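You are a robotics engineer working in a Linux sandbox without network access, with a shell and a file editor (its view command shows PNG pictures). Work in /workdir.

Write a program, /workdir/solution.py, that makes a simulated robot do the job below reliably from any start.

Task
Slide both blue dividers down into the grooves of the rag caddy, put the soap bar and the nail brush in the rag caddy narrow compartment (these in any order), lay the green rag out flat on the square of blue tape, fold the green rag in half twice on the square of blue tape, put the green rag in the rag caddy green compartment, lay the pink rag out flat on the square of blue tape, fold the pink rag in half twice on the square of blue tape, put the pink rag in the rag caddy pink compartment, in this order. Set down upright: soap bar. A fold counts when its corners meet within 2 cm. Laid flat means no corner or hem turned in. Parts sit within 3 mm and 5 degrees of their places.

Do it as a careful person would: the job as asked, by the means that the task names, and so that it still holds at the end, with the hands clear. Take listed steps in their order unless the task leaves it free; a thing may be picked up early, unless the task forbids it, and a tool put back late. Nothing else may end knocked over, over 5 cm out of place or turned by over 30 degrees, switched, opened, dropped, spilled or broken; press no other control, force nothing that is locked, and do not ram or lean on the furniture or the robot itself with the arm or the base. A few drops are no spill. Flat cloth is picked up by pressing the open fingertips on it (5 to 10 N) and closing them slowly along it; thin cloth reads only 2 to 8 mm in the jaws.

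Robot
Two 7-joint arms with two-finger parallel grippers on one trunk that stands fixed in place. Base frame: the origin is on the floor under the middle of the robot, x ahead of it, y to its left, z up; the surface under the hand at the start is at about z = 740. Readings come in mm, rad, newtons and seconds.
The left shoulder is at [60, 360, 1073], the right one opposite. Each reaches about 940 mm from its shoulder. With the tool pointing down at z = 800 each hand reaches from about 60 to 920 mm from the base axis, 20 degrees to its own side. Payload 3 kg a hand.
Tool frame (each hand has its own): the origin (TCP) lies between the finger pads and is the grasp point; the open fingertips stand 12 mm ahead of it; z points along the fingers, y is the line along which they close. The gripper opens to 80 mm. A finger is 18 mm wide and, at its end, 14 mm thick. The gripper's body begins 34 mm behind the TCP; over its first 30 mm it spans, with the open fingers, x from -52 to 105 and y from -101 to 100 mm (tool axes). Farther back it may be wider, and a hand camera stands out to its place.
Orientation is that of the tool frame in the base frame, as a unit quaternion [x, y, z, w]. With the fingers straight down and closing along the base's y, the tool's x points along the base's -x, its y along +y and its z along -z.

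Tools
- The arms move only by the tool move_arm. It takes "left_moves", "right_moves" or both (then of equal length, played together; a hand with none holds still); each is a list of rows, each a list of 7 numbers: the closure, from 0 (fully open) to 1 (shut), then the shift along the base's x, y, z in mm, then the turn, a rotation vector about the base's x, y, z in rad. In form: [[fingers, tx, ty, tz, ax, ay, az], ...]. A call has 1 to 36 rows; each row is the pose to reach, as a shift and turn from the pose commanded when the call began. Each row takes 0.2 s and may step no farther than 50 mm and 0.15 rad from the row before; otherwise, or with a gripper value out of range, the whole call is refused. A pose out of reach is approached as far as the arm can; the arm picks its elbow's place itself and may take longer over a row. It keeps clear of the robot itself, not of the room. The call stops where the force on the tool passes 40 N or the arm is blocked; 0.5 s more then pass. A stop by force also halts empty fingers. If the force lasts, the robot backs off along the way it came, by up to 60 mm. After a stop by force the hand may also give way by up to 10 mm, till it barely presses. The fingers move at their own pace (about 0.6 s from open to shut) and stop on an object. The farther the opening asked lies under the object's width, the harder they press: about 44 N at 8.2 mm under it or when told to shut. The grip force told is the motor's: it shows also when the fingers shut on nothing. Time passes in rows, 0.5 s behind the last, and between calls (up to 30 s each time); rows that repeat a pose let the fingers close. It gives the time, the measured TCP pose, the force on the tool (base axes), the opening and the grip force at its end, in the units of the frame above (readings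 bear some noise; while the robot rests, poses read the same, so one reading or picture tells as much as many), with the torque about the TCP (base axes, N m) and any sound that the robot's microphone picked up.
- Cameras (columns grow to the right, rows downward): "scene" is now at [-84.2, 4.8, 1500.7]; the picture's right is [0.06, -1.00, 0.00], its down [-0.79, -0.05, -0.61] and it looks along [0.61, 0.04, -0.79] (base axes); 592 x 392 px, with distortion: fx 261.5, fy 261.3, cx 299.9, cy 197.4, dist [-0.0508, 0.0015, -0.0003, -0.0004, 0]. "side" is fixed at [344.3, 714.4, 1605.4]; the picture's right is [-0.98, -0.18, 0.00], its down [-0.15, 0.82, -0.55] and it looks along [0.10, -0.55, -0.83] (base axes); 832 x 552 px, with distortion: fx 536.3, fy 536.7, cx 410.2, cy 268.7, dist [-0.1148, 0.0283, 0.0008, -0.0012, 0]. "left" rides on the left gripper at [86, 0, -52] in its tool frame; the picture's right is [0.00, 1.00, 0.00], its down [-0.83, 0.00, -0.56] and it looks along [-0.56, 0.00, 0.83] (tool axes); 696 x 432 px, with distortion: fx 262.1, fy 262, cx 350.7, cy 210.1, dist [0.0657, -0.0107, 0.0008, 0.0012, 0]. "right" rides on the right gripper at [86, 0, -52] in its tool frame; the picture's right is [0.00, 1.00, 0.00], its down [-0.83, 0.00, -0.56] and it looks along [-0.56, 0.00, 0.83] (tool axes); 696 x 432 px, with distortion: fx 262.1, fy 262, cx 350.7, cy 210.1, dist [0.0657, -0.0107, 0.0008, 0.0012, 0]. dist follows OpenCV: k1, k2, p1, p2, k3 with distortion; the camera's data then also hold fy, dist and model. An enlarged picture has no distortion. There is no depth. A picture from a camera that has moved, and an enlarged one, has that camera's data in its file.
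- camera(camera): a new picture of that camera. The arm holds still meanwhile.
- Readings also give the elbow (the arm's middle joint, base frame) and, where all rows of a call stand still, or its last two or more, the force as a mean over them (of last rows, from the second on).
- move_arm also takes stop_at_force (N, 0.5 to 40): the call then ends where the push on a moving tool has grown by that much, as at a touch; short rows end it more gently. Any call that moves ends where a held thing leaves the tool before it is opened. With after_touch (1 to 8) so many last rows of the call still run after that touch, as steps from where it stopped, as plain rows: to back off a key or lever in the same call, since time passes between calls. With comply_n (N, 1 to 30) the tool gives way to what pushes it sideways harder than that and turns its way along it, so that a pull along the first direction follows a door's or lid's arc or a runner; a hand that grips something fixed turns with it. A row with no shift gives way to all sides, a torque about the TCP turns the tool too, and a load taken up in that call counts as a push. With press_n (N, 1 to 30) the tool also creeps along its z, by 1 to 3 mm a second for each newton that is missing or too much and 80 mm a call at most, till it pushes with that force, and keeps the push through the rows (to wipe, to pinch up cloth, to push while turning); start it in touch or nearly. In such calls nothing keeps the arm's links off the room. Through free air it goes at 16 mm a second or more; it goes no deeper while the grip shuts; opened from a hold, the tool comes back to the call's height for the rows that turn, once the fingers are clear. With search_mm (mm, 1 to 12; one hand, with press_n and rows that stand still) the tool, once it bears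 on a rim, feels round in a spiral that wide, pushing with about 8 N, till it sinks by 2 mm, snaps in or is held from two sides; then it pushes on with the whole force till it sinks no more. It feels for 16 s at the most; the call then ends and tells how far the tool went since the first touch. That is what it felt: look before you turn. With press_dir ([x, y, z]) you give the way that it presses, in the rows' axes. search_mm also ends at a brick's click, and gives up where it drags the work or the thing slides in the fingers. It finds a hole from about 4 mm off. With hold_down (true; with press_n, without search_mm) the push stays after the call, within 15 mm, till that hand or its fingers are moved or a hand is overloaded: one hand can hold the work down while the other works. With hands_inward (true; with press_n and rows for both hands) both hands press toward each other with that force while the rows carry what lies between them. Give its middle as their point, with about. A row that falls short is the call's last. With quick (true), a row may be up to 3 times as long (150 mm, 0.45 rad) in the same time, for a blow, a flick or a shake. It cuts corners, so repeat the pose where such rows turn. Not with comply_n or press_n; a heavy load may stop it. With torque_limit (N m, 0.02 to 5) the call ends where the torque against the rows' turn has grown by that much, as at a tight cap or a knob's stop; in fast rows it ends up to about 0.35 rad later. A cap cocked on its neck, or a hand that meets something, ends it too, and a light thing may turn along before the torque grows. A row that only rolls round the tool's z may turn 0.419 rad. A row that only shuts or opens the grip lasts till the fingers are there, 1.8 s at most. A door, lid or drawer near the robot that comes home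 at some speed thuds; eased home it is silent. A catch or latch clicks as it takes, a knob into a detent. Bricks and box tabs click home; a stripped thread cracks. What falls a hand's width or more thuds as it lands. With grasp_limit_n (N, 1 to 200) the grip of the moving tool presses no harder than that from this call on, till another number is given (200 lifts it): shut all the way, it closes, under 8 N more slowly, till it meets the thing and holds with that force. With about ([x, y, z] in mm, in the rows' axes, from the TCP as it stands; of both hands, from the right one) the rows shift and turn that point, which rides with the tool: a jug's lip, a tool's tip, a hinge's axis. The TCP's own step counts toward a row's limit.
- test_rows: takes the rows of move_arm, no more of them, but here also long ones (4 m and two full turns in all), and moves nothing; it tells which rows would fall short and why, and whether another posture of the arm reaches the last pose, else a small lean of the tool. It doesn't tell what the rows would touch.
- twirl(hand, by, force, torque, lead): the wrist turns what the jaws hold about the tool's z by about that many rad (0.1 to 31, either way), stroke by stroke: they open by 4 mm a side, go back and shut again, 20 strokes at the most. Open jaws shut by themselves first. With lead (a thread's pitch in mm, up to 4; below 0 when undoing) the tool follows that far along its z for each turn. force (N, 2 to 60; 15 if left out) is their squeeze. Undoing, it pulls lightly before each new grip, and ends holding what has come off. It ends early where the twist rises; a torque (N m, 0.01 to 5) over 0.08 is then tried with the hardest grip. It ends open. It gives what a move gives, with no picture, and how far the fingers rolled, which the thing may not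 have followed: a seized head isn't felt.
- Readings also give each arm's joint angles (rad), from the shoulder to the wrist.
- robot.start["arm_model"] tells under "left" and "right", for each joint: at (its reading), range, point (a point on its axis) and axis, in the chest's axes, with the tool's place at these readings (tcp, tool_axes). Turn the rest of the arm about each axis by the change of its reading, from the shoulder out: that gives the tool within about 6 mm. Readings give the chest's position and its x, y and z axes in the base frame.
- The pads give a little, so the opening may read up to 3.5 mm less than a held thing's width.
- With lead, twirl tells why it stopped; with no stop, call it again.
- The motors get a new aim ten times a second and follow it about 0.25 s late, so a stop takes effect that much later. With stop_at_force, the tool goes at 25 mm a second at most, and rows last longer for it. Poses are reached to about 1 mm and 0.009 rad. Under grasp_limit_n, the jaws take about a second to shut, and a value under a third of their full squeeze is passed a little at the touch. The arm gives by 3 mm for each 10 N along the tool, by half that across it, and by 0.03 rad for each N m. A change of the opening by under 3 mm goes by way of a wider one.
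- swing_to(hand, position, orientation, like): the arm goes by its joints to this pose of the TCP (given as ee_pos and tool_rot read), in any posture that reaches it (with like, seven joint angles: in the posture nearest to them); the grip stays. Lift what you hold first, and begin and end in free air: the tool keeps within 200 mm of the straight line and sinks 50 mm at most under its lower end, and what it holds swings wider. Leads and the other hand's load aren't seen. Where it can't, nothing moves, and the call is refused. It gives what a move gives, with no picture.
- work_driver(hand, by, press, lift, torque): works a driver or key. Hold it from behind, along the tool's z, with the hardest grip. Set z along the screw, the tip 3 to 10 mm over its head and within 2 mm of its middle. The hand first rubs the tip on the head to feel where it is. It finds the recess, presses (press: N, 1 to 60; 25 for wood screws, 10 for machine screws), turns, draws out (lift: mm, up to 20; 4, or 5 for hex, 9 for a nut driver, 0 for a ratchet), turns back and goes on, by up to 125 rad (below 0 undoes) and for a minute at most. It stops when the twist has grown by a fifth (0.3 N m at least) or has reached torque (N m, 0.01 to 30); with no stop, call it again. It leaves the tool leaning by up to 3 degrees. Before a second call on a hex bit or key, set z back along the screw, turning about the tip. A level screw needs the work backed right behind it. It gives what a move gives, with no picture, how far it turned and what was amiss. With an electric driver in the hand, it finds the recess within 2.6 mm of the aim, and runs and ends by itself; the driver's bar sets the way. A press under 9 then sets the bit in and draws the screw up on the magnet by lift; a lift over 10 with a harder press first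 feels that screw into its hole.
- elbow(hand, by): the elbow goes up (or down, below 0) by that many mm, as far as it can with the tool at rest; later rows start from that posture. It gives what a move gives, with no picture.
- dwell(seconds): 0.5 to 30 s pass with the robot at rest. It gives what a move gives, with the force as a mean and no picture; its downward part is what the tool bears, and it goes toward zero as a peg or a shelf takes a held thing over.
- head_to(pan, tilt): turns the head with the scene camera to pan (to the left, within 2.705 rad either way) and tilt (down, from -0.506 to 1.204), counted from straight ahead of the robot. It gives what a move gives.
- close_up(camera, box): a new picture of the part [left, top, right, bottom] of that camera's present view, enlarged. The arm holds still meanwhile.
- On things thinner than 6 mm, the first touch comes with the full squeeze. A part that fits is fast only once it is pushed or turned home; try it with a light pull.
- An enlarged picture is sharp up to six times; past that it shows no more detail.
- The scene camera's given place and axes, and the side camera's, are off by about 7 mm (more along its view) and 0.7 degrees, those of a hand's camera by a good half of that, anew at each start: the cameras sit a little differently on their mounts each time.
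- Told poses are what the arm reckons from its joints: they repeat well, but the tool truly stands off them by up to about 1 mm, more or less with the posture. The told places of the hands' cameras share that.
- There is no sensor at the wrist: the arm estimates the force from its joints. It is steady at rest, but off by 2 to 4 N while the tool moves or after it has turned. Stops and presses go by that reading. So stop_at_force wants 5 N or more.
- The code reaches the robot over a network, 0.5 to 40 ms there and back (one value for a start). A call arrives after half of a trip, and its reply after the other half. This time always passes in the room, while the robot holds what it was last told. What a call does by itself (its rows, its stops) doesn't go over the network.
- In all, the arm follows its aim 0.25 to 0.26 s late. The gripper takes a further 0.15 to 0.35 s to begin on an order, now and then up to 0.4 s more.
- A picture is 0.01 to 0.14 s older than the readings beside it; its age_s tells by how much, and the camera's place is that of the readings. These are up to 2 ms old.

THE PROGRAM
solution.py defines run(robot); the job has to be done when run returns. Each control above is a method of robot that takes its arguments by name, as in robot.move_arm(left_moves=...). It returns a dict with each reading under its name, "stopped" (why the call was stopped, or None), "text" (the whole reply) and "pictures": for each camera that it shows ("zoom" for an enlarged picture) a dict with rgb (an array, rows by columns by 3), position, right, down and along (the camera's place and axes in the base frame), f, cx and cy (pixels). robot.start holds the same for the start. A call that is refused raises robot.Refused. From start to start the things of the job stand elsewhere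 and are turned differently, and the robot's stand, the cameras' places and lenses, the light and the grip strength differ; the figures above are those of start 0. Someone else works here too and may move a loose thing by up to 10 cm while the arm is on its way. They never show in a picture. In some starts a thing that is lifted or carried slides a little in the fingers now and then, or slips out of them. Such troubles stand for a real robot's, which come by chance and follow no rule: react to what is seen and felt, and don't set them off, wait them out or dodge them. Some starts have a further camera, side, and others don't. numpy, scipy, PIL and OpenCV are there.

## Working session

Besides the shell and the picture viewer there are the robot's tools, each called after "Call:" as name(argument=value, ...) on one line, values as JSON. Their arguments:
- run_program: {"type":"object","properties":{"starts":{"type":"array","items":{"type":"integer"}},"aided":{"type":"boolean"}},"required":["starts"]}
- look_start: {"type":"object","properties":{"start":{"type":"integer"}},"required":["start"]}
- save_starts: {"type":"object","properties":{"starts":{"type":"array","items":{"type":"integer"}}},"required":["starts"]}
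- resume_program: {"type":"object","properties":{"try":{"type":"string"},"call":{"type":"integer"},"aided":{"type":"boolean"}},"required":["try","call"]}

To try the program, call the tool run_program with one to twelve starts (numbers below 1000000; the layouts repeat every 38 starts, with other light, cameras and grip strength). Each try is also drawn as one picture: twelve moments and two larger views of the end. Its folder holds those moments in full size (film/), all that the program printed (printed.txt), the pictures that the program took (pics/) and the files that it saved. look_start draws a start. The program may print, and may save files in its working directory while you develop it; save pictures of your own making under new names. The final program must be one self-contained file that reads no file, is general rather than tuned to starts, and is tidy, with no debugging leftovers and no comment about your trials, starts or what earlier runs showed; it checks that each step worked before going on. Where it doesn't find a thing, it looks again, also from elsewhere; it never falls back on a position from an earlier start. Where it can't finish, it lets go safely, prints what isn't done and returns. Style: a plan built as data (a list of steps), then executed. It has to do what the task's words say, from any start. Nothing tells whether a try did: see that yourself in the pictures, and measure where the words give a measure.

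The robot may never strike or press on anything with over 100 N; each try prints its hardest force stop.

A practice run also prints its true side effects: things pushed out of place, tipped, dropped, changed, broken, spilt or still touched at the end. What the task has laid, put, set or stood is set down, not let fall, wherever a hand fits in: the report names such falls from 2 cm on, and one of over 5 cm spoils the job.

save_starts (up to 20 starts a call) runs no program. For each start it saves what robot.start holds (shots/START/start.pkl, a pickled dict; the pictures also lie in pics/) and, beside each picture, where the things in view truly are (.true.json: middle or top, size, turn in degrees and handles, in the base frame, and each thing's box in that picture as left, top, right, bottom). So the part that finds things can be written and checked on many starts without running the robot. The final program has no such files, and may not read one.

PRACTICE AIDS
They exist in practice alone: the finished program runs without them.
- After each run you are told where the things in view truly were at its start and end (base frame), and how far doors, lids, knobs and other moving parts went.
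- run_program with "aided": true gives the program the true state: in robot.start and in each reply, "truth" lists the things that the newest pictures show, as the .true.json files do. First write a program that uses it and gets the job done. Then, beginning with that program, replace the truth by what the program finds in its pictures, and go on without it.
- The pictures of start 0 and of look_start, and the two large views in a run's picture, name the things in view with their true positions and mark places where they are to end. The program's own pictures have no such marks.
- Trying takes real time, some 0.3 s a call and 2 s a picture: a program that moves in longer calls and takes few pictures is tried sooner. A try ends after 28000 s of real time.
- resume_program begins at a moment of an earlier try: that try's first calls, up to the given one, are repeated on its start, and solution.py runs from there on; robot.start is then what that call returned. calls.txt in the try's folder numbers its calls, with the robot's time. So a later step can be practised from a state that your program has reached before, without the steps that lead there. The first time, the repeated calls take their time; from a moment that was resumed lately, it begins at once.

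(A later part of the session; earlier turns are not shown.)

```bash
cd /workdir/dev; cat p7_b_hang.py p7_c_flat.py
```

```text
# ---------------------------------------------------------------- a hanging rag

HANG_Z = TABLE + 560
DIAGONAL = RAG * math.sqrt(2)


def hang_spot(holder):
    return vec(520, SIGN[holder] * 45, HANG_Z)


def watching(holder, level):
    """The free hand's aim at which its camera looks at the hanging rag from the given height."""
    free = OTHER[holder]
    return Aim(at(hang_spot(holder)[:2] + (0, SIGN[free] * 250), level + 61), facing(free), -1.2, 0, 80)


class Profile:
    """The hanging rag as the free hand sees it, drawn on an upright plane through the holding hand."""

    def __init__(self, rig, holder, colour):
        view = rig.look(OTHER[holder])
        state = rig.state(holder)
        self.pose, self.eye = state[[0, 1, 3]], view.place
        self.across = left_of(unit(state[:2] - view.place[:2]))
        self.offsets, self.levels = np.arange(-170, 170, 1.0), state[2] + np.arange(-390, -90, 1.0)
        plane = np.dstack([np.broadcast_to(self.point(self.offsets), (len(self.levels), len(self.offsets), 2)),
                           np.broadcast_to(self.levels[:, None], (len(self.levels), len(self.offsets)))])
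        self.rgb = view.sample(view.project(plane))
        tint = view.tint(cv2.GaussianBlur(self.rgb, (0, 0), 0.8))
        labels, _ = ndimage.label(ndimage.binary_closing(has_colour(tint, colour), iterations=2))
        under_hand = labels[-45:, 110:-110]
        if np.count_nonzero(under_hand) < 300:
            raise Dropped
        self.mask = labels == np.bincount(under_hand[under_hand > 0]).argmax()
        rows, columns = np.nonzero(self.mask)
        self.tip = at(self.point(self.offsets[columns[rows < rows[0] + 3]].mean()), self.levels[rows[0]])
        self.truth = _G['truth'].get(colour + ' rag')  #D

    def point(self, offsets):
        return self.pose[:2] + np.multiply.outer(offsets, self.across)

    def flatten(self, own):
        """Where places in the holding hand's frame show on the plane, as offset and height."""
        ways = to_world(self.pose, own) - self.eye
        ahead = unit(self.pose[:2] - self.eye[:2])
        shown = self.eye + ways * (norm(self.pose[:2] - self.eye[:2]) / (ways[..., :2] @ ahead))[..., None]
        return np.stack([(shown[..., :2] - self.pose[:2]) @ self.across, shown[..., 2]], -1)

    def tip_miss(self, own):
        return vec((self.tip[:2] - self.pose[:2]) @ self.across, self.tip[2]) - self.flatten(own)


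def scan(rig, holder, colour):
    """Turns the hanging rag before the free hand's camera. Gives its profiles and its lowest tip's own place."""
    free = OTHER[holder]
    rig.go(free, watching(holder, HANG_Z - 320), rest=1)
    level = Profile(rig, holder, colour).tip[2] + 35
    yaw = rig.state(holder)[3]
    step = math.copysign(0.52, middle_yaw(holder, hang_spot(holder)) - yaw)
    profiles = []
    for k in range(6):
        carry(rig, {holder: [Aim(hang_spot(holder), yaw + k * step, rows=8, gentle=True)],
                    free: [watching(holder, level)]}, rest=2)
        profiles.append(Profile(rig, holder, colour))
    fit = optimize.least_squares(lambda own: np.concatenate([p.tip_miss(own) for p in profiles]),
                                 vec(0, 0, level - 35), loss="soft_l1", f_scale=3.0)
    dbg_scan(profiles, fit, colour)  #D
    return profiles, fit.x


def section(profiles, tip, above):
    """The places that the rag's level cut, so far above its tip, covers in all profiles."""
    steps = np.arange(-90, 90.1, 1.5)
    cells = np.array([tip + (x, y, above) for x in steps for y in steps])
    outside = np.zeros(len(cells))
    for profile in profiles:
        miss = np.clip(profile.tip_miss(tip), -12, 12)
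        shown = profile.flatten(cells) + miss
        row = np.clip(int(profile.flatten(tip + (0, 0, above))[1] + miss[1] - profile.levels[0]), 0, len(profile.levels) - 1)
        runs, _ = ndimage.label(profile.mask[row])
        if runs.any():
            nearest = np.argmin(np.where(runs > 0, np.abs(profile.offsets - profile.flatten(tip)[0] - miss[0]), np.inf))
            run = profile.offsets[runs == runs[nearest]]
            outside = np.maximum(outside, np.maximum(run[0] - shown[:, 0], shown[:, 0] - run[-1]))
    return cells[outside <= outside.min() + 1.5, :2]


def hems_of(cut):
    """The two ends of a cut through the hanging corner, each with the way in which the cloth runs out there."""
    hull = cv2.convexHull(cut.astype(np.float32))[:, 0].astype(float)
    a, b = max(itertools.product(hull, hull), key=lambda pair: norm(pair[0] - pair[1]))
    bulge = (hull - a) @ left_of(unit(b - a))
    spine = (a + b) / 2 + left_of(unit(b - a)) * (bulge.max() + bulge.min())
    return [(end, unit(end - spine)) for end in (a, b)]


def hem_bites(profiles, tip):
    """Places on the hems above the lowest tip that lie well off the line from the holding hand down to that tip."""
    for above in (56, 76, 96):
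        axis = tip[:2] * (1 - above / (HANG_Z - tip[2]))
        ends = hems_of(section(profiles, tip, above))
        widest = max(norm(end - axis) for end, _ in ends)
        if widest >= 38:
            break
    log('   bite above', above, 'offsets', [round(norm(end - axis)) for end, _ in ends])  #D
    return [(at(end - 14 * way, tip[2] + above), way) for end, way in ends if norm(end - axis) >= min(widest, 38)]


def take_hanging(rig, holder, colour, tip, bites, gap, pitch):
    """The free hand takes the rag at one of the bites, each an own place and the own way from which to come."""
    free, spot = OTHER[holder], hang_spot(holder)
    now = rig.state(holder)[3]
    choices = [(easy_yaw(holder, spot, SIGN[free] * QUARTER - bearing(way), 2 * math.pi), own) for own, way in bites]
    yaw, own = max(choices, key=lambda c: 30 * min(wrist_room(holder, spot, c[0]), 0.4) - abs(c[0] - now))
    yaw += np.sign(now - yaw) * max(0.25 - wrist_room(holder, spot, yaw), 0)
    carry(rig, {holder: [Aim(spot, yaw, rows=12, gentle=True)]}, rest=6)
    profile = Profile(rig, holder, colour)
    miss = np.clip(profile.tip_miss(tip), -10, 10)
    goal = to_world(profile.pose, own) + at(miss[0] * profile.across, miss[1])
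    back = attitude(facing(free), pitch, 0)[:, 2]
    rig.go(free, Aim(goal - 85 * back, facing(free), pitch, 0, gap), rest=1)
    rig.go(free, Aim(goal, pace=15), rest=1)
    before = rig.look(free)  #D
    rig.go(free, Aim(gap=0))
    dbg_took(rig, free, colour, before, profile, goal, miss)  #D
    if holds_cloth(rig, free):
        return True
    rig.go(free, Aim(gap=gap))
    rig.go(free, Aim(goal - 120 * back, pace=25))
    return False


def hand_over(rig, holder):
    """Both hands hold the rag; the lower one rises to be the holder, while the other brings its end down and lets go."""
    taker = OTHER[holder]
    length = norm(rig.place(holder) - rig.place(taker))
    top, side = hang_spot(taker), vec(0, SIGN[taker], 0)
    middle = vec(top[0], 0, HANG_Z - length / 2)
    half = min(max(0.4 * length, 85), length / 2 - 8)
    carry(rig, {holder: [Aim(middle - 0.7 * half * side + (0, 0, 0.7 * half), facing(holder), -0.3, 0, pace=30),
                         Aim(middle - half * side, pitch=-0.7, pace=30),
                         Aim(top - 35 * side - (0, 0, length - 25), pitch=-1.5, pace=30)],
                taker: [Aim(middle + 0.7 * half * side - (0, 0, 0.7 * half), pitch=-1.2, pace=30),
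                        Aim(middle + half * side, pitch=-0.7, pace=30), Aim(top, pitch=0, pace=30)]})
    rig.go(holder, Aim(gap=80))
    rig.go(holder, Aim(rig.place(holder) - 60 * side - (0, 0, 30), pace=20), watching(taker, HANG_Z - 320))
    rig.call("dwell", seconds=5)
    return taker


def pick_up(job, outline):
    """Takes the rag near one of its tips, a square one by choice, and lets it hang. Returns the hand that holds it."""
    rig = job.rig
    low, high = job.bench()
    others = [p for p in job.rags.values() if p is not outline.hull] + [job.caddy.footprint(), job.board.footprint()]
    bends, inset, choices = outline.bends(24), job.chance.uniform(22, 34), []
    for index, hand in itertools.product(range(0, len(outline.edge), 4), HANDS):
        tip = outline.edge[index]
        inward = unit(outline.body[np.linalg.norm(outline.body - tip, axis=1) < 45].mean(axis=0) - tip)
        xy = tip + inset * inward
        yaw = easy_yaw(hand, xy, bearing(inward))
        fingers = to_world(np.r_[xy, yaw], rectangle(14, 45))
        room = min([xy[1] - low[1] - 110, high[0] - xy[0] - 80] + [clearance(fingers, other) for other in others])
        strain = max(NEAREST - reach_of(hand, xy), reach_of(hand, xy) - FARTHEST, 0)
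        squareness = min(bends[index], 2.6 - bends[index], 1.2)
        merit = 0.3 * norm(tip - outline.centre) + 60 * squareness + 3 * min(room, 5) - 3 * strain
        choices.append((merit - 0.05 * reach_of(hand, xy) + job.chance.uniform(0, 20), hand, xy, yaw))
    _, hand, xy, yaw = max(choices, key=lambda choice: choice[0])
    dbg_top(outline.top, 'pick ' + hand, [outline.edge], [xy])  #D
    pinch(rig, {hand: (xy, yaw)}, 42)
    spot = hang_spot(hand)
    yaw = middle_yaw(hand, spot) + math.copysign(1.3, yaw - middle_yaw(hand, spot))
    carry(rig, {hand: [Aim(at(eased(hand, xy, 295), TABLE + 75), pace=25), Aim(at(eased(hand, xy), TABLE + 240)),
                       Aim(at((eased(hand, xy) + 2 * spot[:2]) / 3, TABLE + 350))]})
    carry(rig, {hand: [Aim(spot, yaw, gentle=True)]}, rest=10)
    return hand


def spread_and_lay(job, holder):
    """Draws the rag out level between the hands and lays it down away from the robot."""
    rig = job.rig
    taker = OTHER[holder]
    half = norm(rig.place(holder) - rig.place(taker)) / 2
    middle, side = vec(500, max(job.station()[1], -100) + 10, HANG_Z - 190), vec(0, SIGN[taker], 0)
    slant = 0.66 * half * (side - (0, 0, 1))
    carry(rig, {holder: [Aim(middle - slant, pace=30), Aim(middle - (half - 2) * side, pace=30)],
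                taker: [Aim(middle + slant, pitch=-0.9, pace=30), Aim(middle + (half - 2) * side, pitch=0, pace=30)]},
          rest=4)
    dbg_side(rig, middle)  #D
    lay(rig, 685, 1, 225)
    rig.move({h: [height(TABLE + 24, pace=8)] for h in HANDS})
    open_hands(rig, HANDS, 36)


def open_in_air(job, outline, colour):
    """Hangs the rag by a corner, takes a hem near the opposite one and lays it with two clean corners showing."""
    rig = job.rig
    holder, changes = pick_up(job, outline), 0
    for _ in range(6):
        profiles, tip = scan(rig, holder, colour)
        if HANG_Z - tip[2] > DIAGONAL - 42 - 15 * changes:
            if take_hanging(rig, holder, colour, tip, hem_bites(profiles, tip), 44, -1.57):
                spread_and_lay(job, holder)
                return
        else:
            cut = section(profiles, tip, 17)
            way = unit(np.subtract(*[end for end, _ in hems_of(section(profiles, tip, 30))]))
            bites = [(at(cut.mean(axis=0), tip[2] + 17), side * way) for side in (-1, 1)]
            if take_hanging(rig, holder, colour, tip, bites, 64, -1.85):
                holder, changes = hand_over(rig, holder), changes + 1
    raise Dropped


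# ---------------------------------------------------------------- laying a rag out flat

HEM_DEPTH = 26.0


def lay(rig, end, sense, hang):
    """Lays the cloth that hangs between the hands down along x, the hands leading in the given sense up to end."""
    limit = min(SHOULDER[h][0] + math.sqrt((STRETCHED - 10) ** 2 - (rig.place(h)[1] - SHOULDER[h][1]) ** 2) for h in HANDS)
    ramp = ((-hang - 80, hang + 12, 48), (-hang + 30, hang - 38, 35), (-20, 38, 35), (0, 34, 12))
    ramp = [(min(end + sense * dx, limit), TABLE + dz, pace) for dx, dz, pace in ramp]
    carry(rig, {h: [Aim((ramp[0][0], None, TABLE + hang + 35), gentle=True)] for h in HANDS}, rest=2)
    carry(rig, {h: [Aim((x, None, z), pace=pace) for x, z, pace in ramp] for h in HANDS})


def hem_spots(outline, first, second):
    """The places inside a hem, as near to its corners as may be, at which both fingers of a hand find cloth."""
    along, spots = unit(second.point - first.point), []
    for corner, way in ((first, 1), (second, -1)):
        edge = outline.stretch(*sorted((corner.index, corner.index + 45 * way)))
        for inset in range(17, 62, 4):
            foot = edge[np.argmin(np.abs((edge - corner.point) @ along * way - inset))]
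            if outline.covers(foot + (HEM_DEPTH + 20) * left_of(along) - 6 * way * along):
                break
        spots.append(foot + HEM_DEPTH * left_of(along))
    return spots


def can_pinch(grips):
    """Whether both hands get to their grips without one of them coming under the other's arm."""
    for hand, (xy, yaw) in grips.items():
        arm = np.linspace(SHOULDER[hand], xy, 30)
        if np.linalg.norm(arm - grips[OTHER[hand]][0], axis=1).min() < 125:
            return False
        if not reaches(hand, xy, 272, STRETCHED) or wrist_room(hand, xy, yaw) < 0.2:
            return False
    return True


def choose_hem(job, outline, held):
    """The best hem to lift the rag by, as its corners, the grips and the sense along x in which to lay it; or None.

    The hem that was held last, when laying in the sense held, is left to hang free this time."""
    choices = []
    for (flaw, first, second), sense in itertools.product(outline.hems(), (-1, 1)):
        slant = wrap(bearing(sense * (second.point - first.point)) - QUARTER)
        grips = {h: (xy, facing(h) + slant) for h, xy in zip(HANDS, hem_spots(outline, first, second)[::-sense])}
        if flaw < 5.6 and abs(slant) < 1.75 and can_pinch(grips) and (sense != held or abs(slant) > 0.45):
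            cost = flaw + 0.6 * abs(slant) + 0.5 * sense + job.chance.uniform(0, 0.6)
            choices.append((cost, (first.point, second.point), grips, sense))
    return min(choices, key=lambda choice: choice[0])[1:] if choices else None


def relay(job, hem, grips, sense):
    """Lifts the rag by the corners of a hem and lays it on the square or, in the sense 1, first beyond it."""
    rig = job.rig
    log('relay sense', sense, {h: (g[0], round(g[1], 2)) for h, g in grips.items()})  #D
    pinch(rig, grips, 32)
    left, right = (grips[hand][0] for hand in HANDS)
    across = unit(left - right)
    middle = right + across * ((np.mean(hem, axis=0) - right) @ across)
    offsets = {h: vec(0, (grips[h][0] - middle) @ across) for h in HANDS}
    x, y = job.station()
    start = np.r_[middle, wrap(bearing(across) - QUARTER)]
    goal = vec(x + 130, y, 0) if sense < 0 else vec(470, max(y, -70), 0)
    shares = ((0.0, 50, 20), (0.25, 150, 35), (0.5, 240, 40), (0.75, 295, 40), (1.0, 305, 40))
    poses = [(start + share * (goal - start), dz, pace) for share, dz, pace in shares]
    carry(rig, {h: [Aim(at(to_world(p, offsets[h]), TABLE + dz), facing(h) + p[2], pace=pace) for p, dz, pace in poses]
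                for h in HANDS}, rest=3)
    slack = RAG - 4 - norm(hem[1] - hem[0])
    if slack > 4:
        rig.move({h: [Aim(rig.place(h) + (0, SIGN[h] * slack / 2, 0), pace=1.2)] for h in HANDS}, stop_at_force=6)
        say(rig, f'stretched {slack:.0f} span {norm(rig.place("left") - rig.place("right")) - norm(left - right):.0f}')  #D
    dbg_side(rig, at(goal, TABLE + 305))  #D
    down = x - RAG / 2 + HEM_DEPTH + 31 if sense < 0 else 660
    lay(rig, down + 12 * sense, sense, RAG - 16)
    spread_hem(rig, down, sense)


def spread_hem(rig, down, sense):
    """Sets the held hem down backward, so that its flap is not tucked under, and wipes the pinch out as the jaws open."""
    rig.move({h: [Aim((down, None, TOUCH + 7), pace=6)] for h in HANDS})
    press(rig, {h: rig.place(h)[:2] for h in HANDS}, TOUCH)
    rig.move({h: [Aim((down + 16 * sense, None, None), gap=32, rows=4), Aim((down + 31 * sense, None, None), pace=4)]
              for h in HANDS}, rest=1)
    open_hands(rig, HANDS, 32)


def square_corners(job, outline):
    """The four corners, counterclockwise from the near left one, if the rag lies open and straight on the square."""
    corners = outline.corners()
    if len(corners) < 4 or outline.area < 0.88 * RAG ** 2:
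        return None
    corners = [max(corners, key=lambda corner: corner.point @ way) for way in ((-1, 1), (-1, -1), (1, -1), (1, 1))]
    points = np.array([corner.point for corner in corners])
    slant = wrap(bearing(points[0] + points[3] - points[1] - points[2]) - QUARTER)
    whole = min(norm(a - b) for a, b in diagonals_of(points)) > DIAGONAL - 36
    return corners if whole and abs(slant) < 0.2 and np.abs(to_own(job.square, points)).max() < TAPE_OUTER - 4 else None


def diagonals_of(points):
    """The ends of the diagonals, the left one first; the shorter diagonal comes first."""
    return sorted([points[[0, 2]], points[[3, 1]]], key=lambda ends: norm(ends[0] - ends[1]))


def unevenness(outline, corners):
    """By how much the rag misses being flat and square; up to 1 it has no corner or hem turned in."""
    pairs = list(zip(corners, corners[1:] + corners[:1]))
    short, long = (norm(a - b) for a, b in diagonals_of(np.array([corner.point for corner in corners])))
    measures = (max(corner.flaw for corner in corners), max(outline.bow(*pair) for pair in pairs) / 9,
                (RAG - min(norm(a.point - b.point) for a, b in pairs)) / 7, (1 - outline.area / RAG ** 2) / 0.03,
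                (DIAGONAL - short) / 7, (long - short) / 5.5)
    log('diagonals', round(short, 1), round(long, 1), 'measures', np.round(measures, 1))  #D
    return max(measures)


def smooth(rig, corners):
    """Draws out the ends of the rag's shorter diagonal, which takes out skew and ridges."""
    ends = dict(zip(HANDS, diagonals_of(np.array([corner.point for corner in corners]))[0]))
    diagonal = ends["left"] - ends["right"]
    way, pull = unit(diagonal), np.clip((DIAGONAL - norm(diagonal)) / 2 + 1, 3, 14)
    spots = {h: ends[h] - SIGN[h] * 24 * way for h in HANDS}
    hover(rig, {h: (spots[h], facing(h)) for h in HANDS}, 6)
    press(rig, spots, TOUCH)
    rig.move({h: [Aim((*(spots[h] + SIGN[h] * pull * way), None), pace=3)] for h in HANDS}, rest=1)
    rig.move({h: [height(TOUCH + 25, pace=15)] for h in HANDS})


def make_room(job):
    """Makes sure that the caddy and the board are out of the rags' way."""
    survey(job, job.caddy, job.board)
    place_caddy(job)
    clear_board(job)


def lay_flat(job, colour):
    """Works on the rag till it lies flat and square on the tape: opens it, lays it by a hem, and smooths it."""
    make_room(job)
    held, best, stale, pulls, ease = 0, 0.0, 0, 0, 1.0
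    for _ in range(45):
        outline = see_rag(job, colour)
        corners, share = square_corners(job, outline), outline.area / RAG ** 2
        dbg_outline(outline, colour, corners, outline.hems())  #D
        try:
            if corners:
                if unevenness(outline, corners) <= ease:
                    job.outline = outline
                    return
                if pulls < (5 if max(corner.flaw for corner in corners) < ease and share > 0.95 else 2):
                    pulls, ease = pulls + 1, min(ease + 0.04, 1.5)
                    smooth(job.rig, corners)
                    continue
            pulls, stale, best = 0, 0 if share > best + 0.04 else stale + 1, max(best, share)
            choice = share > 0.46 and stale < (6 if share > 0.85 else 2) and choose_hem(job, outline, held)
            if choice:
                relay(job, *choice)
                held = choice[2]
            else:
                best = 0.0
                open_in_air(job, outline, colour)
                held = 1
            job.rags[colour] = job.work_area()
        except Dropped:
            log('DROPPED', job.rig.width('left'), job.rig.width('right'))  #D
            recover_rag(job, colour)
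            make_room(job)
    raise Trouble(f"the {colour} rag does not come to lie flat")


def recover_rag(job, colour):
    """Empties the hands after a mishap, and finds the rag anew."""
    set_down_cloth(job)
    job.rags.pop(colour, None)
    see_rag(job, colour)
```

```bash
cd /workdir/dev; cat xlib.py x2.py res.sh res_run.py dbg.py p9_plan.py p9_run.py plan_full.py; cat t_s.py t_m.py
```

```text
def variant(count):
    import os
    try:
        n = int(open('/workdir/dev/counter').read()); open('/workdir/dev/counter', 'w').write(str(n + 1))
    except Exception as e:
        log('no counter', type(e).__name__); n = int.from_bytes(os.urandom(2), 'big')
    return n % count


def corners_now(job, colour):
    job.rig.look('scene')
    return np.array(_G['truth'][colour + ' rag']['own_corners'])


def shot(job, tag, centre, half=(110, 170, 120), camera='scene'):
    rig = job.rig
    v = rig.zoom(camera, box_corners(vec(*half), centre))
    im = np.ascontiguousarray(v.rgb[..., ::-1].astype(np.uint8)); cv2.putText(im, tag, (4, im.shape[0] - 8), 0, 0.9, (0, 255, 255), 2)
    cv2.imwrite(dbg_name('shot'), im)


def hand_shot(job, hand, tag):
    v = job.rig.look(hand)
    im = np.ascontiguousarray(v.rgb[..., ::-1].astype(np.uint8)); cv2.putText(im, tag, (4, im.shape[0] - 8), 0, 0.9, (0, 255, 255), 2)
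    cv2.imwrite(dbg_name('shot'), im)
    return v


def tell(tag, colour, pose):
    c = np.array(_G['truth'][colour + ' rag']['own_corners'])
    own = to_own(pose, c) - (0, 0, TABLE)
    log(tag, own.round().astype(int).tolist(), 'top', _G['truth'][colour + ' rag']['top_z'])
    return own


def zigzag(job, colour, depth=42, gap=56, push=2.0, arc=0.5, back=6, wide=60, shots=True):
    rig, hem = job.rig, hem_of_strip(job.outline, colour)
    insets = {"left": -108.0, "right": -20.0}
    yaws = {"left": 0.0, "right": math.pi}
    rig.look('scene'); own = tell('strip', colour, hem)
    held = np.argsort(own[:, 1])[:2]; tail = np.argsort(own[:, 1])[2:]
    end = own[held, :2].mean(axis=0)
    pinch(rig, {h: (to_world(hem, vec(insets[h], end[1] + depth)), yaws[h] + hem[2]) for h in HANDS}, gap, -0.38, push, (2.0, 20))
    hand_shot(job, 'right', 'pinched'); tell('pinched', colour, hem)
    x, y = hem[0], job.square[1] - 50
    hang = RAG - depth
    carry(rig, {h: [height(TABLE + 60, pace=25), Aim((x + insets[h], y - 20, TABLE + hang + 20), yaws[h], pace=35),
                    Aim((None, y - 70, None), gentle=True)] for h in HANDS}, rest=2)
    hand_shot(job, 'right', 'hung'); tell('hung', colour, vec(x, y - 70, 0))
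    ramp = ((-70, hang + 5), (30, hang - 45), (HALF + 25, HALF - depth + 15))
    carry(rig, {h: [Aim((None, y + dy, TABLE + dz), pace=30) for dy, dz in ramp] for h in HANDS}, rest=1)
    views = [hand_shot(job, h, 'tail') for h in HANDS]; keep(views, 'tail')
    own = tell('tail', colour, vec(x, y, 0))
    goal = own[tail, :2].mean(axis=0) + (x, y) - (end[0], -depth)
    reach = HALF - depth
    path = [(reach, reach + 12)] + [(reach * (1 - s), 12 + reach * ((1 - arc) * (1 - s) + arc * math.sqrt(1 - s * s))) for s in (0.35, 0.7)]
    carry(rig, {h: [Aim((goal[0] + insets[h], goal[1] + dy, TABLE + 12 + dz - 8), pace=20) for dy, dz in path] for h in HANDS}, rest=1)
    hand_shot(job, 'right', 'over'); own = tell('over', colour, vec(x, y, 0))
    goal = own[tail, :2].mean(axis=0) + (x, y) - (end[0], -depth)
    level = touch_level(-0.38) + 1
    carry(rig, {h: [Aim((goal[0] + insets[h], goal[1] - back, level + 22), pace=12), Aim((None, goal[1], level + 7), pace=6)] for h in HANDS})
    press(rig, {h: goal + (insets[h], 0) for h in HANDS}, level)
    say(rig, 'down'); hand_shot(job, 'right', 'down'); tell('down', colour, vec(x, y, 0))
    rig.move({h: [Aim(gap=wide)] for h in HANDS})
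    rig.move({h: [height(TABLE + 80, pace=20)] for h in HANDS})
    hand_shot(job, 'right', 'open'); tell('open', colour, vec(x, y, 0))
    dbg_spread('ZIGZAG', colour)
    shot(job, 'end', vec(x - 66, y + 66, TABLE), (90, 90, 10))


def inverted(job, colour, gap=80, push=2.0, off=(0, 0), pre=0.5, insets=(-108.0, -20.0), shots=True, rows=1):
    rig, hem = job.rig, hem_of_strip(job.outline, colour)
    insets = dict(zip(HANDS, insets)); off = dict(zip(HANDS, off))
    yaws = {"left": 0.0, "right": math.pi}
    tell('strip', colour, hem)
    grips = {h: (to_world(hem, vec(insets[h], off[h])), yaws[h] + hem[2]) for h in HANDS}
    hover(rig, grips, gap, -0.38)
    press(rig, {h: grips[h][0] for h in HANDS}, touch_level(-0.38) - push)
    log('pressed', [rig.force(h)[2] for h in HANDS])
    rig.move({h: [Aim(gap=0, rows=rows)] for h in HANDS})
    log('widths', [rig.width(h) for h in HANDS])
    hand_shot(job, 'right', 'pinched'); tell('pinched', colour, hem)
    y = job.square[1]; top = 148 - (gap - 56) / 2
    carry(rig, {h: [height(TABLE + 60, pace=25), height(TABLE + top, pace=35),
                    Aim((hem[0] + insets[h], y - 130, None), yaws[h], roll=-SIGN[h] * pre, pace=30)] for h in HANDS}, rest=2)
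    hand_shot(job, 'right', 'hung'); tell('hung', colour, vec(hem[0], y - 130, 0)); log('widths', [rig.width(h) for h in HANDS])
    ramp = ((-130, top - 14, pre), (20, top - 46, pre), (80, 70 - (gap - 56) / 4, 0.9 * pre), (110, 32, 0.1))
    carry(rig, {h: [Aim((None, y + dy, TABLE + dz), roll=-SIGN[h] * roll, pace=25) for dy, dz, roll in ramp] for h in HANDS})
    rig.move({h: [Aim(gap=24)] for h in HANDS})
    rig.move({h: [height(TABLE + 80, roll=0, pace=20)] for h in HANDS})
    hand_shot(job, 'right', 'open'); tell('open', colour, vec(hem[0], y, 0))
    dbg_spread('INVERTED', colour)
    rig.move({h: [Aim((hem[0] + insets[h] - SIGN[h] * 44, y + 90 + SIGN[h] * 150, TABLE + 190))] for h in HANDS})


def from_far(job, tag, centre, z=40):
    rig = job.rig
    rig.travel('right', centre + (120, 0), TABLE + z + 40, math.pi, -0.3, gap=80)
    hand_shot(job, 'right', tag)


def single(job, colour, gap=80, push=1.0, at_x=-66, off=0, pre=0.5):
    rig, hem = job.rig, hem_of_strip(job.outline, colour)
    tell('strip', colour, hem)
    xy = to_world(hem, vec(at_x, off))
    hover(rig, {'left': (xy, hem[2])}, gap)
    press(rig, {'left': xy}, TOUCH - push + 2)
    log('pressed', rig.force('left')[2])
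    rig.go('left', Aim(gap=0))
    log('widths', rig.width('left'))
    hand_shot(job, 'left', 'pinched'); tell('pinched', colour, hem)
    y = job.square[1]; top = 146 - (gap - 56) / 2
    carry(rig, {'left': [height(TABLE + 60, pace=25), height(TABLE + top + 8, pace=35), Aim((None, y - 130, None), 0, pace=30)]}, rest=2)
    hand_shot(job, 'left', 'hung'); tell('hung', colour, vec(hem[0], y - 130, 0)); log('widths', rig.width('left'))
    ramp = ((-130, top, pre), (-130, top - 14, pre), (20, top - 46, pre), (80, 70 - (gap - 56) / 4, 0.9 * pre), (110, 32, 0.1))
    carry(rig, {'left': [Aim((None, y + dy, TABLE + dz), roll=-roll, pace=25) for dy, dz, roll in ramp]})
    rig.go('left', Aim(gap=24))
    rig.go('left', height(TABLE + 80, roll=0, pace=20))
    hand_shot(job, 'left', 'open'); tell('open', colour, vec(hem[0], y, 0))
    dbg_spread('SINGLE', colour)


def squeeze(job, colour, width=126, gap=24, up=32, z=0.0, pitch=0.0):
    rig = job.rig
    job.rags[colour] = rectangle(110, 110, np.array(_G['truth'][colour + ' rag']['centre'][:2]))
    pack = see_rag(job, colour); dbg_top(pack.top, 'shot', [], [], colour)
    y = pack.extent(vec(0, 1))[0] + up
    band = pack.body[np.abs(pack.body[:, 1] - y - 5) < 30, 0]
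    low, high = np.percentile(band, (0.2, 99.8)); x = (low + high) / 2
    log('band', round(high - low, 1))
    yaws = {"left": 0.0, "right": math.pi}
    wide = (high - low) / 2 + 9 + 9
    rig.move({h: [Aim((x - SIGN[h] * (wide + 20), y + SIGN[h] * 90, TABLE + 190), yaws[h], pitch, 0, gap), Aim((x - SIGN[h] * wide, y, TABLE + 70)), height(TOUCH + 6, pace=25), height(TOUCH + z, pace=3)] for h in HANDS}, rest=1)
    say(rig, 'fence')
    rig.move({h: [Aim((x - SIGN[h] * (width / 2 + 9), None, None), pace=4)] for h in HANDS}, rest=1)
    hand_shot(job, 'right', 'squeezed'); tell('squeezed', colour, vec(x, y, 0))
    rig.move({h: [Aim((x - SIGN[h] * (wide), None, None), pace=6), height(TABLE + 70)] for h in HANDS}, rest=1)
    hand_shot(job, 'right', 'freed'); tell('freed', colour, vec(x, y, 0))
    dbg_spread('SQUEEZED', colour)

def exp(job, tag):
    colour = 'green'
    options = [dict(gap=80, push=3.5, insets=(-116, -14)), dict(gap=56), dict(gap=80, off=(3, -2))][variant(3)]
    log('variant', options)
    job.rags[colour] = rectangle(90, 150, job.station()); job.outline = see_rag(job, colour)
    inverted(job, colour, **options)
    squeeze(job, colour)
#!/bin/bash
cd /workdir/dev; e=$1; shift; python3 mkres.py "$@" > res_run.py; python3 build.py p1_base.py dbg.py p2_rig.py p3_fit.py p4_cal.py p5_slide.py p6_parts.py p6_recover.py $(ls p7_*.py p8_*.py 2>/dev/null) xlib.py $e res_run.py; python3 lint.py
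_STATES = {338.4: ('045:2:174', {'fix': {'left': [0.004706589255412701, -0.0010571253733147833, 0.0054523829142139385, -0.110120632370593, -0.2100926912242362, 2.2557035482488224], 'right': [0.0052096464170807814, -0.0016773059332157471, 0.0031352272733228227, -3.5187024992577474, -1.2837559624010344, -2.6018445876515544], 'scene': [-0.004325480299879177, 0.005212444230498308, 0.02152410261422707, 10.920247388018055, -7.287484042079932, 7.72675371386264]}, 'wood': {'left': [0.1792621612548828, -0.35091638565063477], 'right': [0.21446895599365234, -0.36216115951538086], 'scene': [0.15853357315063477, -0.34435606002807617]}, 'gap': {'left': 5.3, 'right': 6.1}, 'square': [439.94081783530936, -139.19956978589835, 0.0031987711019719595], 'things': [([457.91200049160335, 326.2880749873531, 3.1315461409105105], [420.6870755562056, 227.05347217870244, 3.126218627321475]), ([835.6166384408094, -301.57156294552976, 0.7112601662404311], [695.5483481757684, -161.67452679454018, 0.7085981421979095])]})}

def run(robot):
    dbg_truth(robot.start)
    job = Job(robot); rig = job.rig
    tag, st = _STATES[min(_STATES, key=lambda t: abs(t - robot.start['clock']))]
    rig.fix = {k: np.array(v) for k, v in st['fix'].items()}; rig.wood = {k: np.array(v) for k, v in st['wood'].items()}
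    job.square = np.array(st['square'])
    rig.gap = {h: (0.0 if rig.reading[h + '_grip_force'] > 5 else rig.width(h)) for h in HANDS}
    for t, (p, h) in zip((job.caddy, job.board), st['things']):
        t.pose, t.home = (None if v is None else np.array(v) for v in (p, h))
    rig.look('scene'); dbg_state(job); _G['states']['local'] = 1 if 0 else None; del _G['states']['local']
    try: exp(job, tag)
    except Exception:
        import traceback; log(traceback.format_exc()); print('CRASH')
    log('done')



import time, pickle
_log = open('log.txt', 'w')
_arms = open('arms.txt', 'w')
_G = {'n': 0, 'truth': {}, 'clock': 0, 'calls': 0}
np.set_printoptions(precision=1, suppress=True, linewidth=200)
def log(*a):
    print(f"{_G['clock']:.0f}s c{_G['calls']}", *a, file=_log, flush=True)
class Cap(BaseException): pass
def dbg_reply(rig, control, reply):
    if reply.get('clock', 0) > _G.get('cap', 1e9): log('CAP'); print('CAP'); raise Cap
    _G['calls'] += 1
    _G['clock'] = reply.get('clock', _G['clock'])
    if reply.get('stopped'): log('   STOP', reply['stopped'][8:75])
    extra = [l for l in reply['text'].split('\n') if control == 'move_arm' and not l.startswith(('clock', 'left_', 'right_', 'chest', 'head', 'left joints', 'right joints', 'stopped', 'hardest', 'stops so'))]
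    if extra: log('   TEXT', ' | '.join(extra)[:220])
    dbg_truth(reply)
    if control in ('move_arm', 'elbow', 'swing_to'):
        print(_G['calls'], control, *[f"{h[0]} {rig.place(h).round().astype(int).tolist()} e{np.round(reply[h + '_elbow']).astype(int).tolist()} s{rig.arms[h].elbow(rig.joints(h))[1]:.0f} q{rig.joints(h).round(2).tolist()}" for h in HANDS], file=_arms, flush=True)
def dbg_truth(reply):
    if reply.get('truth'):
        _G['truth'].pop('dividers', None) if any(t['name'] == 'divider' for t in reply['truth']) else None
        for t in reply['truth']:
            if t['name'] == 'divider': _G['truth'].setdefault('dividers', []).append(t)
            else: _G['truth'][t['name']] = t
def tpose(name):
    t = _G['truth'].get(name)
    return vec(*(t.get('centre') or t['top'])[:2], math.radians(t['yaw'])) if t else None
def dbg_pose(tag, name, *poses):
    t = tpose(name)
    log(tag, name, _G.get('fit'), *[np.r_[p[:2], math.degrees(p[2])] if t is None else np.r_[p[:2] - t[:2], math.degrees(wrap(p[2] - t[2]))] for p in poses])
def dbg_box(tag, name, placed):
    ts = _G['truth'].get('dividers', []) if name == 'divider' else [_G['truth'][name]] if name in _G['truth'] else []
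    t = min(ts, key=lambda t: norm(t['centre'] - placed[:3, 3])) if ts else None
    log(tag, name, _G.get('fit'), placed[:3, 3], 'tilt', round(math.degrees(math.acos(min(1, placed[2, 2]))), 1), *(['err', placed[:3, 3] - t['centre'], 'true tilt', t['tilt']] if t else []))
def say(rig, tag, *hands):
    log(tag, *[f"| {h[0]} p{rig.place(h)} y{math.degrees(rig.state(h)[3]):.1f} F{rig.force(h)} w{rig.width(h)}" for h in hands or HANDS])
def true_rag(colour):
    t = _G['truth'].get(colour + ' rag')
    if not t: return None
    c = np.array(t['own_corners'])
    log('      TRUE', colour, c.astype(int).tolist(), 'sides', np.round(np.linalg.norm(c - np.roll(c, -1, 0), axis=1)).astype(int).tolist(), 'open', t['lies_open'], 'top', t['top_z'])
    return c
def dbg_top(top, tag, lines=(), dots=(), colour=None):
    im = np.ascontiguousarray(np.clip(top.rgb * top.seen[..., None], 0, 255).astype(np.uint8)[::-1, ::-1, ::-1])
    def px(P):
        c = top.cells(np.array(P)); return np.rint(np.stack([top.seen.shape[1] - 1 - c[..., 1], top.seen.shape[0] - 1 - c[..., 0]], -1)).astype(np.int32)
    for l in lines: cv2.polylines(im, [px(l)], True, (255, 255, 255), 1)
    for d in dots: cv2.circle(im, tuple(px(d).tolist()), 4, (0, 0, 255), -1)
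    t = _G['truth'].get(str(colour) + ' rag')
    for i, c in enumerate(t['own_corners'] if t else []):
        cv2.circle(im, tuple(px(c).tolist()), 3, (0, 0, 0), 1); cv2.putText(im, str(i), tuple((px(c) + 4).tolist()), 0, 0.45, (0, 0, 0))
    _G['n'] += 1
    cv2.putText(im, f"{_G['n']} {tag}", (4, im.shape[0] - 6), 0, 0.6, (0, 255, 255), 2)
    cv2.imwrite(f"d{_G['n']:02d}_{tag.split()[0]}.jpg", im)
def keep(views, tag, **more):
    out = [dict(rgb=v.rgb.astype(np.uint8), camera=v.camera, view=dict(position=v.place, right=v.axes[0], down=v.axes[1], along=v.axes[2], f=v.focal[0], fy=v.focal[1], cx=v.centre[0], cy=v.centre[1], dist=v.dist), wood=v.wood, truth=dict(_G['truth']), **more) for v in views]
    _G['n'] += 1
    pickle.dump(out, open(f"k{_G['n']:02d}_{tag}.pkl", 'wb'))
def dbg_state(job):
    rig = job.rig
    st = dict(fix={k: v.tolist() for k, v in rig.fix.items()}, wood={k: v.tolist() for k, v in rig.wood.items()}, gap=rig.gap,
              square=None if job.square is None else job.square.tolist(), things=[(None if t.pose is None else t.pose.tolist(), None if t.home is None else t.home.tolist()) for t in (job.caddy, job.board)])
    _G.setdefault('states', {})[_G['calls']] = st
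    pickle.dump(_G['states'], open('states.pkl', 'wb'))
def dbg_name(tag, ext='jpg'):
    _G['n'] += 1
    return f"d{_G['n']:02d}_{tag}.{ext}"
def dbg_outline(o, colour, corners, hems):
    c = true_rag(colour)
    cc = [k.point for k in o.corners() if k.flaw < 1]
    err = [] if c is None else [np.round(min((p - k[:2] for k in c), key=norm)).astype(int).tolist() for p in cc]
    log(f'OUTLINE area {o.area / RAG ** 2:.3f} corners {len(cc)} err {err} hems {len(hems)} flat {corners is not None}')
    dbg_top(o.top, f'outline {o.area / RAG ** 2:.2f} h{len(hems)}', [], cc, colour)
    pickle.dump(dict(rgb=o.top.rgb.astype(np.uint8), tint=o.top.tint.astype(np.float16), low=o.top.low, truth=c, colour=colour), open(f"d{_G['n']:02d}_top.pkl", 'wb'))
def dbg_scan(profiles, fit, colour):
    tr = []
    for p in profiles:
        if p.truth:
            k = np.array(p.truth['own_corners']); tr.append(to_own(p.pose, k[np.argmin(k[:, 2])]))
    log('SCAN length', round(HANG_Z - fit.x[2]), 'tip', fit.x, 'miss', np.abs(fit.fun).max().round(1), *(['true', np.mean(tr, 0), np.ptp(tr, axis=0), 'corner drops', np.sort(HANG_Z - k[:, 2]).astype(int)] if tr else []))
    ims = []
    for p in profiles:
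        im = np.ascontiguousarray(np.clip(p.rgb, 0, 255).astype(np.uint8)[::-1, :, ::-1])
        cv2.drawContours(im, cv2.findContours(p.mask[::-1].astype(np.uint8), cv2.RETR_EXTERNAL, cv2.CHAIN_APPROX_NONE)[0], -1, (255, 255, 255), 1)
        ims.append(im[:, 70:-70])
    im = np.zeros((300, 200, 3), np.uint8)
    for dz, col in ((56, (0, 0, 200)), (36, (0, 160, 0)), (17, (255, 80, 0))):
        for c in section(profiles, fit.x, dz): cv2.circle(im, (int(100 + c[0]), int(150 - c[1])), 1, col, -1)
    for e, w in hems_of(section(profiles, fit.x, 56)): cv2.line(im, (int(100 + e[0]), int(150 - e[1])), (int(100 + e[0] + 20 * w[0]), int(150 - e[1] - 20 * w[1])), (255, 255, 255))
    cv2.circle(im, (100, 150), 2, (0, 255, 255), -1); cv2.circle(im, (int(100 + fit.x[0]), int(150 - fit.x[1])), 2, (255, 255, 255), -1)
    name = dbg_name('scan'); cv2.imwrite(name, np.hstack(ims + [im]))
    pickle.dump([{k: (v.astype(np.uint8) if k == 'rgb' else v) for k, v in p.__dict__.items()} for p in profiles], open(name[:-3] + 'pkl', 'wb'))
def dbg_took(rig, free, colour, before, profile, goal, miss):
    after = rig.look(free); t = _G['truth'].get(colour + ' rag')
    log('TOOK', free, 'w', rig.width(free), 'miss', miss, 'off', rig.place(free) - goal, 'corners at', np.sort(np.linalg.norm(np.array(t['own_corners']) - rig.place(free), axis=1)).astype(int) if t else '')
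    ims = [cv2.resize(v.rgb[::-1, 150:-150, ::-1].astype(np.uint8), (275, 300)) for v in (before, after)]
    cv2.imwrite(dbg_name('took'), np.hstack([np.ascontiguousarray(np.clip(profile.rgb, 0, 255).astype(np.uint8)[::-1, 70:-70, ::-1])] + ims))
def dbg_side(rig, middle):
    v = rig.zoom('scene', box_corners(vec(10, 200, 160), middle - (0, 0, 130)))
    cv2.imwrite(dbg_name('spread'), v.rgb[..., ::-1].astype(np.uint8))
def dbg_corner(colour, before, after):
    t = _G['truth'].get(colour + ' rag')
    if t: log('   corner err scene', *[min((p - np.array(k[:2]) for k in t['own_corners']), key=norm) for p in (before, after)])
def dbg_spread(tag, colour, pose=None, own=(0, 0)):
    t = _G['truth'].get(colour + ' rag')
    if not t: return
    c = np.array(t['own_corners']); c = c if pose is None else to_own(pose, c) - (*own, TABLE)
    c = c[np.argsort(c[:, 2])]
    log(tag, colour, 'spread', np.linalg.norm(c[:, None] - c[None], axis=2).max().round(1), c.round().astype(int).tolist(), 'top', t['top_z'], 'open', t['lies_open'])
def dbg_strip(o, colour, pose, own, sides):
    t = _G['truth'].get(colour + ' rag')
    if t:
        c = to_own(pose, np.array(t['own_corners'])) - (0, sides.mean(), TABLE); c = c[np.lexsort((c[:, 2], c[:, 1] > 0))]
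        log('FOLD1 miss', c[1] - c[0], c[3] - c[2], 'corners', c.round().astype(int).tolist(), 'top', t['top_z'])
    log('   strip slant', round(pose[2], 3), 'x', np.percentile(own[:, 0], (0.5, 99.5)), 'y', np.ptp(sides).round(1), 'area', round(o.area / RAG ** 2, 3))
    dbg_top(o.top, 'strip', [], [], colour)
    pickle.dump(dict(rgb=o.top.rgb.astype(np.uint8), tint=o.top.tint.astype(np.float16), low=o.top.low, step=o.top.step, truth=t, colour=colour), open(f"d{_G['n']:02d}_strip.pkl", 'wb'))
def dbg_pack(o, colour):
    ex, ey = o.extent(vec(1, 0)), o.extent(vec(0, 1))
    dbg_spread('FOLD2', colour, vec(ex[1], ey[0], 0))
    log('   pack', np.ptp(ex).round(1), np.ptp(ey).round(1), 'area', round(o.area / RAG ** 2, 3))
    dbg_top(o.top, 'pack', [], [], colour)
    pickle.dump(dict(rgb=o.top.rgb.astype(np.uint8), tint=o.top.tint.astype(np.float16), low=o.top.low, step=o.top.step, truth=_G['truth'].get(colour + ' rag'), colour=colour), open(f"d{_G['n']:02d}_pack.pkl", 'wb'))
def dbg_drop(job, hold):
    if not _G.get('drops'): return
    rng = _G.setdefault('rng', np.random.default_rng(int(abs(job.rig.robot.start['left_ee_pos'][0] * 10))))
    _G.setdefault('which', [job.dividers[rng.integers(2)], (job.brush, job.soap)[rng.integers(2)]])
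    part = hold.part
    if part not in _G['which']: return
    _G['which'].remove(part)
    hold.lift()
    own = (0, GROOVES[job.dividers.index(part)]) if part.half is DIVIDER else (0, NARROW)
    goal = part.standing(job.caddy.pose, own, 0 if part.half is DIVIDER else QUARTER)
    share = rng.choice([0.0, 0.3, 0.5, 0.8, 1.0])
    here = job.rig.state('left'); there = hold.aim(goal, 72).after(here)
    s = here + share * (there - here)
    hold.go(Aim(s[:3], s[3], rng.uniform(-0.3, 0.3), rng.uniform(-0.25, 0.25)))
    job.rig.go('left', Aim(gap=60), rest=2)
    log('DELIBERATE', part.name, share)
    raise Dropped
def dbg_found(part, placed, strength, sights):
    ts = _G['truth'].get('dividers', []) if part.name == 'divider' else [_G['truth'][part.name]] if part.name in _G['truth'] else []
    t = min(ts, key=lambda t: norm(t['centre'] - placed[:3, 3])) if ts else None
    long = placed[:3, int(np.argmax(part.half))]
    log('FOUND', part.name, round(strength, 2), placed[:3, 3], 'up', placed[2, :3].round(2).tolist(), 'yaw', round(math.degrees(bearing(long))), *(['err', placed[:3, 3] - t['centre'], 'true yaw', t['yaw'], 'tilt', t['tilt']] if t else []))
    ims = []
    for view, picture in sights:
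        im = np.ascontiguousarray(view.rgb[..., ::-1].astype(np.uint8)); c = np.rint(view.project(carried(placed, box_corners(part.half)))).astype(int)
        for i, j in itertools.combinations(range(8), 2):
            if i ^ j in (1, 2, 4): cv2.line(im, tuple(c[i].tolist()), tuple(c[j].tolist()), (0, 0, 255), 1)
        ims.append(im[:, 100:-100])
    cv2.imwrite(dbg_name('found'), np.vstack([np.hstack(ims[:2]), np.hstack(ims[2:])]))
    keep([v for v, _ in sights], 'found', part=part.name, caddy=_G['job'].caddy.pose, board=_G['job'].board.pose, square=_G['job'].square)
def dbg_end(job):
    for colour in MATS: dbg_spread('END', colour, job.caddy.pose, (0, MATS[colour]))


# ---------------------------------------------------------------- the plan

# If a step fails, the work is taken up again back steps before it, till the step has had its tries.
Step = collections.namedtuple("Step", "title action arguments back tries", defaults=((), 0, 2))


def take_stock(job):
    survey(job, job.caddy, job.board)
    for colour in MATS:
        sight_rag(job, colour)


def make_plan(job):
    plan = [
        Step("find the square of tape", find_square),
        Step("find the caddy, the board and the rags", take_stock),
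        Step("slide the caddy clear of the square", place_caddy),
        Step("bring the board within reach", fetch_board),
        Step("measure the caddy", learn_caddy),
        Step("slide the first divider into its grooves", install, (job.dividers[0], seat_divider, GROOVES[0])),
        Step("slide the second divider into its grooves", install, (job.dividers[1], seat_divider, GROOVES[1])),
        Step("put the nail brush in the narrow compartment", install, (job.brush, stand_brush, -22.0)),
        Step("stand the soap bar in the narrow compartment", install, (job.soap, stand_soap, 33.0)),
    ]
    for colour in ("green", "pink"):
        plan += [
            Step(f"lay the {colour} rag out flat", lay_flat, (colour,)),
            Step(f"fold the {colour} rag in half", fold_once, (colour,), 1, 6),
            Step(f"fold the {colour} rag in half again", fold_again, (colour,), 2, 6),
            Step(f"put the {colour} rag in its compartment", stow, (colour,), 3, 4),
        ]
    return plan + [Step("slide the board and the caddy back", put_back)]


def let_go(job, step):
    """Sets down whatever the hands hold after a step has failed, and takes them away."""
    if step.action in (lay_flat, fold_once, fold_again, stow):
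        set_down_cloth(job)
        job.rags.pop(step.arguments[0], None)
    elif step.action is install:
        empty_hands(job)
    else:
        open_hands(job.rig, HANDS, 80)
    job.rig.park()


def attempt(job, action, *arguments):
    """Runs an action. Returns what went wrong, or None."""
    try:
        action(job, *arguments)
    except Dropped:
        log('SETBACK', action.__name__, job.rig.width('left'), job.rig.width('right'))  #D
        return "the thing slipped, or did not come to lie as it should"
    except Exception as error:
        import traceback; log('TROUBLE' if isinstance(error, Trouble) else 'CRASH ' + traceback.format_exc(), error)  #D
        return str(error) or type(error).__name__
    return None


def run(robot):
    dbg_truth(robot.start)  #D
    job = Job(robot)
    _G['job'] = job  #D
    plan, failures, index = make_plan(job), collections.Counter(), 0
    while index < len(plan):
        step = plan[index]
        log('=====', step.title); dbg_state(job)  #D
        fault = attempt(job, step.action, *step.arguments)
        if fault is None:
            index += 1
            continue
        attempt(job, let_go, step)
        failures[index] += 1
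        if failures[index] >= step.tries:
            print(f"Stopped at '{step.title}': {fault}.")
            print("Not done:", "; ".join(later.title for later in plan[index:-1] or plan[-1:]) + ".")
            if index < len(plan) - 1 and attempt(job, put_back):
                print(f"Also not done: {plan[-1].title}.")
            break
        index -= step.back
    job.rig.park()
    job.rig.look('scene'); log('done'); dbg_end(job)  #D
_run = run  #D
def run(robot):  #D
    try: _run(robot)  #D
    except Cap: pass  #D


# ---------------------------------------------------------------- the plan

# If a step fails, the work is taken up again back steps before it, till the step has had its tries.
Step = collections.namedtuple("Step", "title action arguments back tries", defaults=((), 0, 2))


def take_stock(job):
    survey(job, job.caddy, job.board)
    for colour in MATS:
        sight_rag(job, colour)


def make_plan(job):
    plan = [
        Step("find the square of tape", find_square),
        Step("find the caddy, the board and the rags", take_stock),
        Step("slide the caddy clear of the square", place_caddy),
        Step("bring the board within reach", fetch_board),
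        Step("measure the caddy", learn_caddy),
        Step("slide the first divider into its grooves", install, (job.dividers[0], seat_divider, GROOVES[0])),
        Step("slide the second divider into its grooves", install, (job.dividers[1], seat_divider, GROOVES[1])),
        Step("put the nail brush in the narrow compartment", install, (job.brush, stand_brush, -22.0)),
        Step("stand the soap bar in the narrow compartment", install, (job.soap, stand_soap, 33.0)),
    ]
    for colour in ("green", "pink"):
        plan += [
            Step(f"lay the {colour} rag out flat", lay_flat, (colour,)),
            Step(f"fold the {colour} rag in half", fold_once, (colour,), 1, 6),
            Step(f"fold the {colour} rag in half again", fold_again, (colour,), 2, 6),
            Step(f"put the {colour} rag in its compartment", stow, (colour,), 3, 4),
        ]
    return plan + [Step("slide the board and the caddy back", put_back)]
_G['cap'] = 1450
import glob,cv2,numpy as np,re,sys
w=int(sys.argv[1]); rows=[]
for r in sys.argv[2:]:
    fs=sorted(glob.glob(f'/workdir/runs/{r}_start*/d*_shot.jpg'),key=lambda f:int(re.search(r'/d(\d+)_',f)[1]))
    ims=[]
    for f in fs:
        im=cv2.imread(f)
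        if im.shape[1]==696:
            lab=im[-36:,:200].copy(); im=np.ascontiguousarray(im[::-1,::-1][:330,100:600]); im[-36:,:200]=lab
        ims.append(cv2.resize(im,(w,int(w*0.66)),interpolation=cv2.INTER_AREA))
    rows.append(np.hstack(ims))
W=max(r.shape[1] for r in rows)
cv2.imwrite('/tmp/m.png',np.vstack([np.pad(r,((0,0),(0,W-r.shape[1]),(0,0))) for r in rows]))
import glob,cv2,numpy as np,re,sys
run,pat,cols,px=sys.argv[1],sys.argv[2],int(sys.argv[3]),int(sys.argv[4])
ims=[]
for a in sys.argv[5:]:
    s,_,r=a.partition(':')
    fs=sorted([f for f in glob.glob(f'/workdir/runs/{run}_start{s}/d*.jpg') if re.search(pat,f.split('/')[-1])],key=lambda f:int(re.search(r'/d(\d+)_',f)[1]))
    if r:
        lo,hi=map(int,r.split('-')); fs=fs[lo:hi]
    for f in fs:
        im=cv2.imread(f); k=px/max(im.shape[:2]); im=cv2.resize(im,None,fx=k,fy=k,interpolation=cv2.INTER_AREA)
        im=np.pad(im,((0,px-im.shape[0]),(0,px-im.shape[1]),(0,0))); cv2.putText(im,s,(5,20),0,0.7,(0,0,255),2); ims.append(im)
while len(ims)%cols: ims.append(np.zeros_like(ims[0]))
cv2.imwrite('/tmp/m.png',np.vstack([np.hstack(ims[i:i+cols]) for i in range(0,len(ims),cols)]))
```

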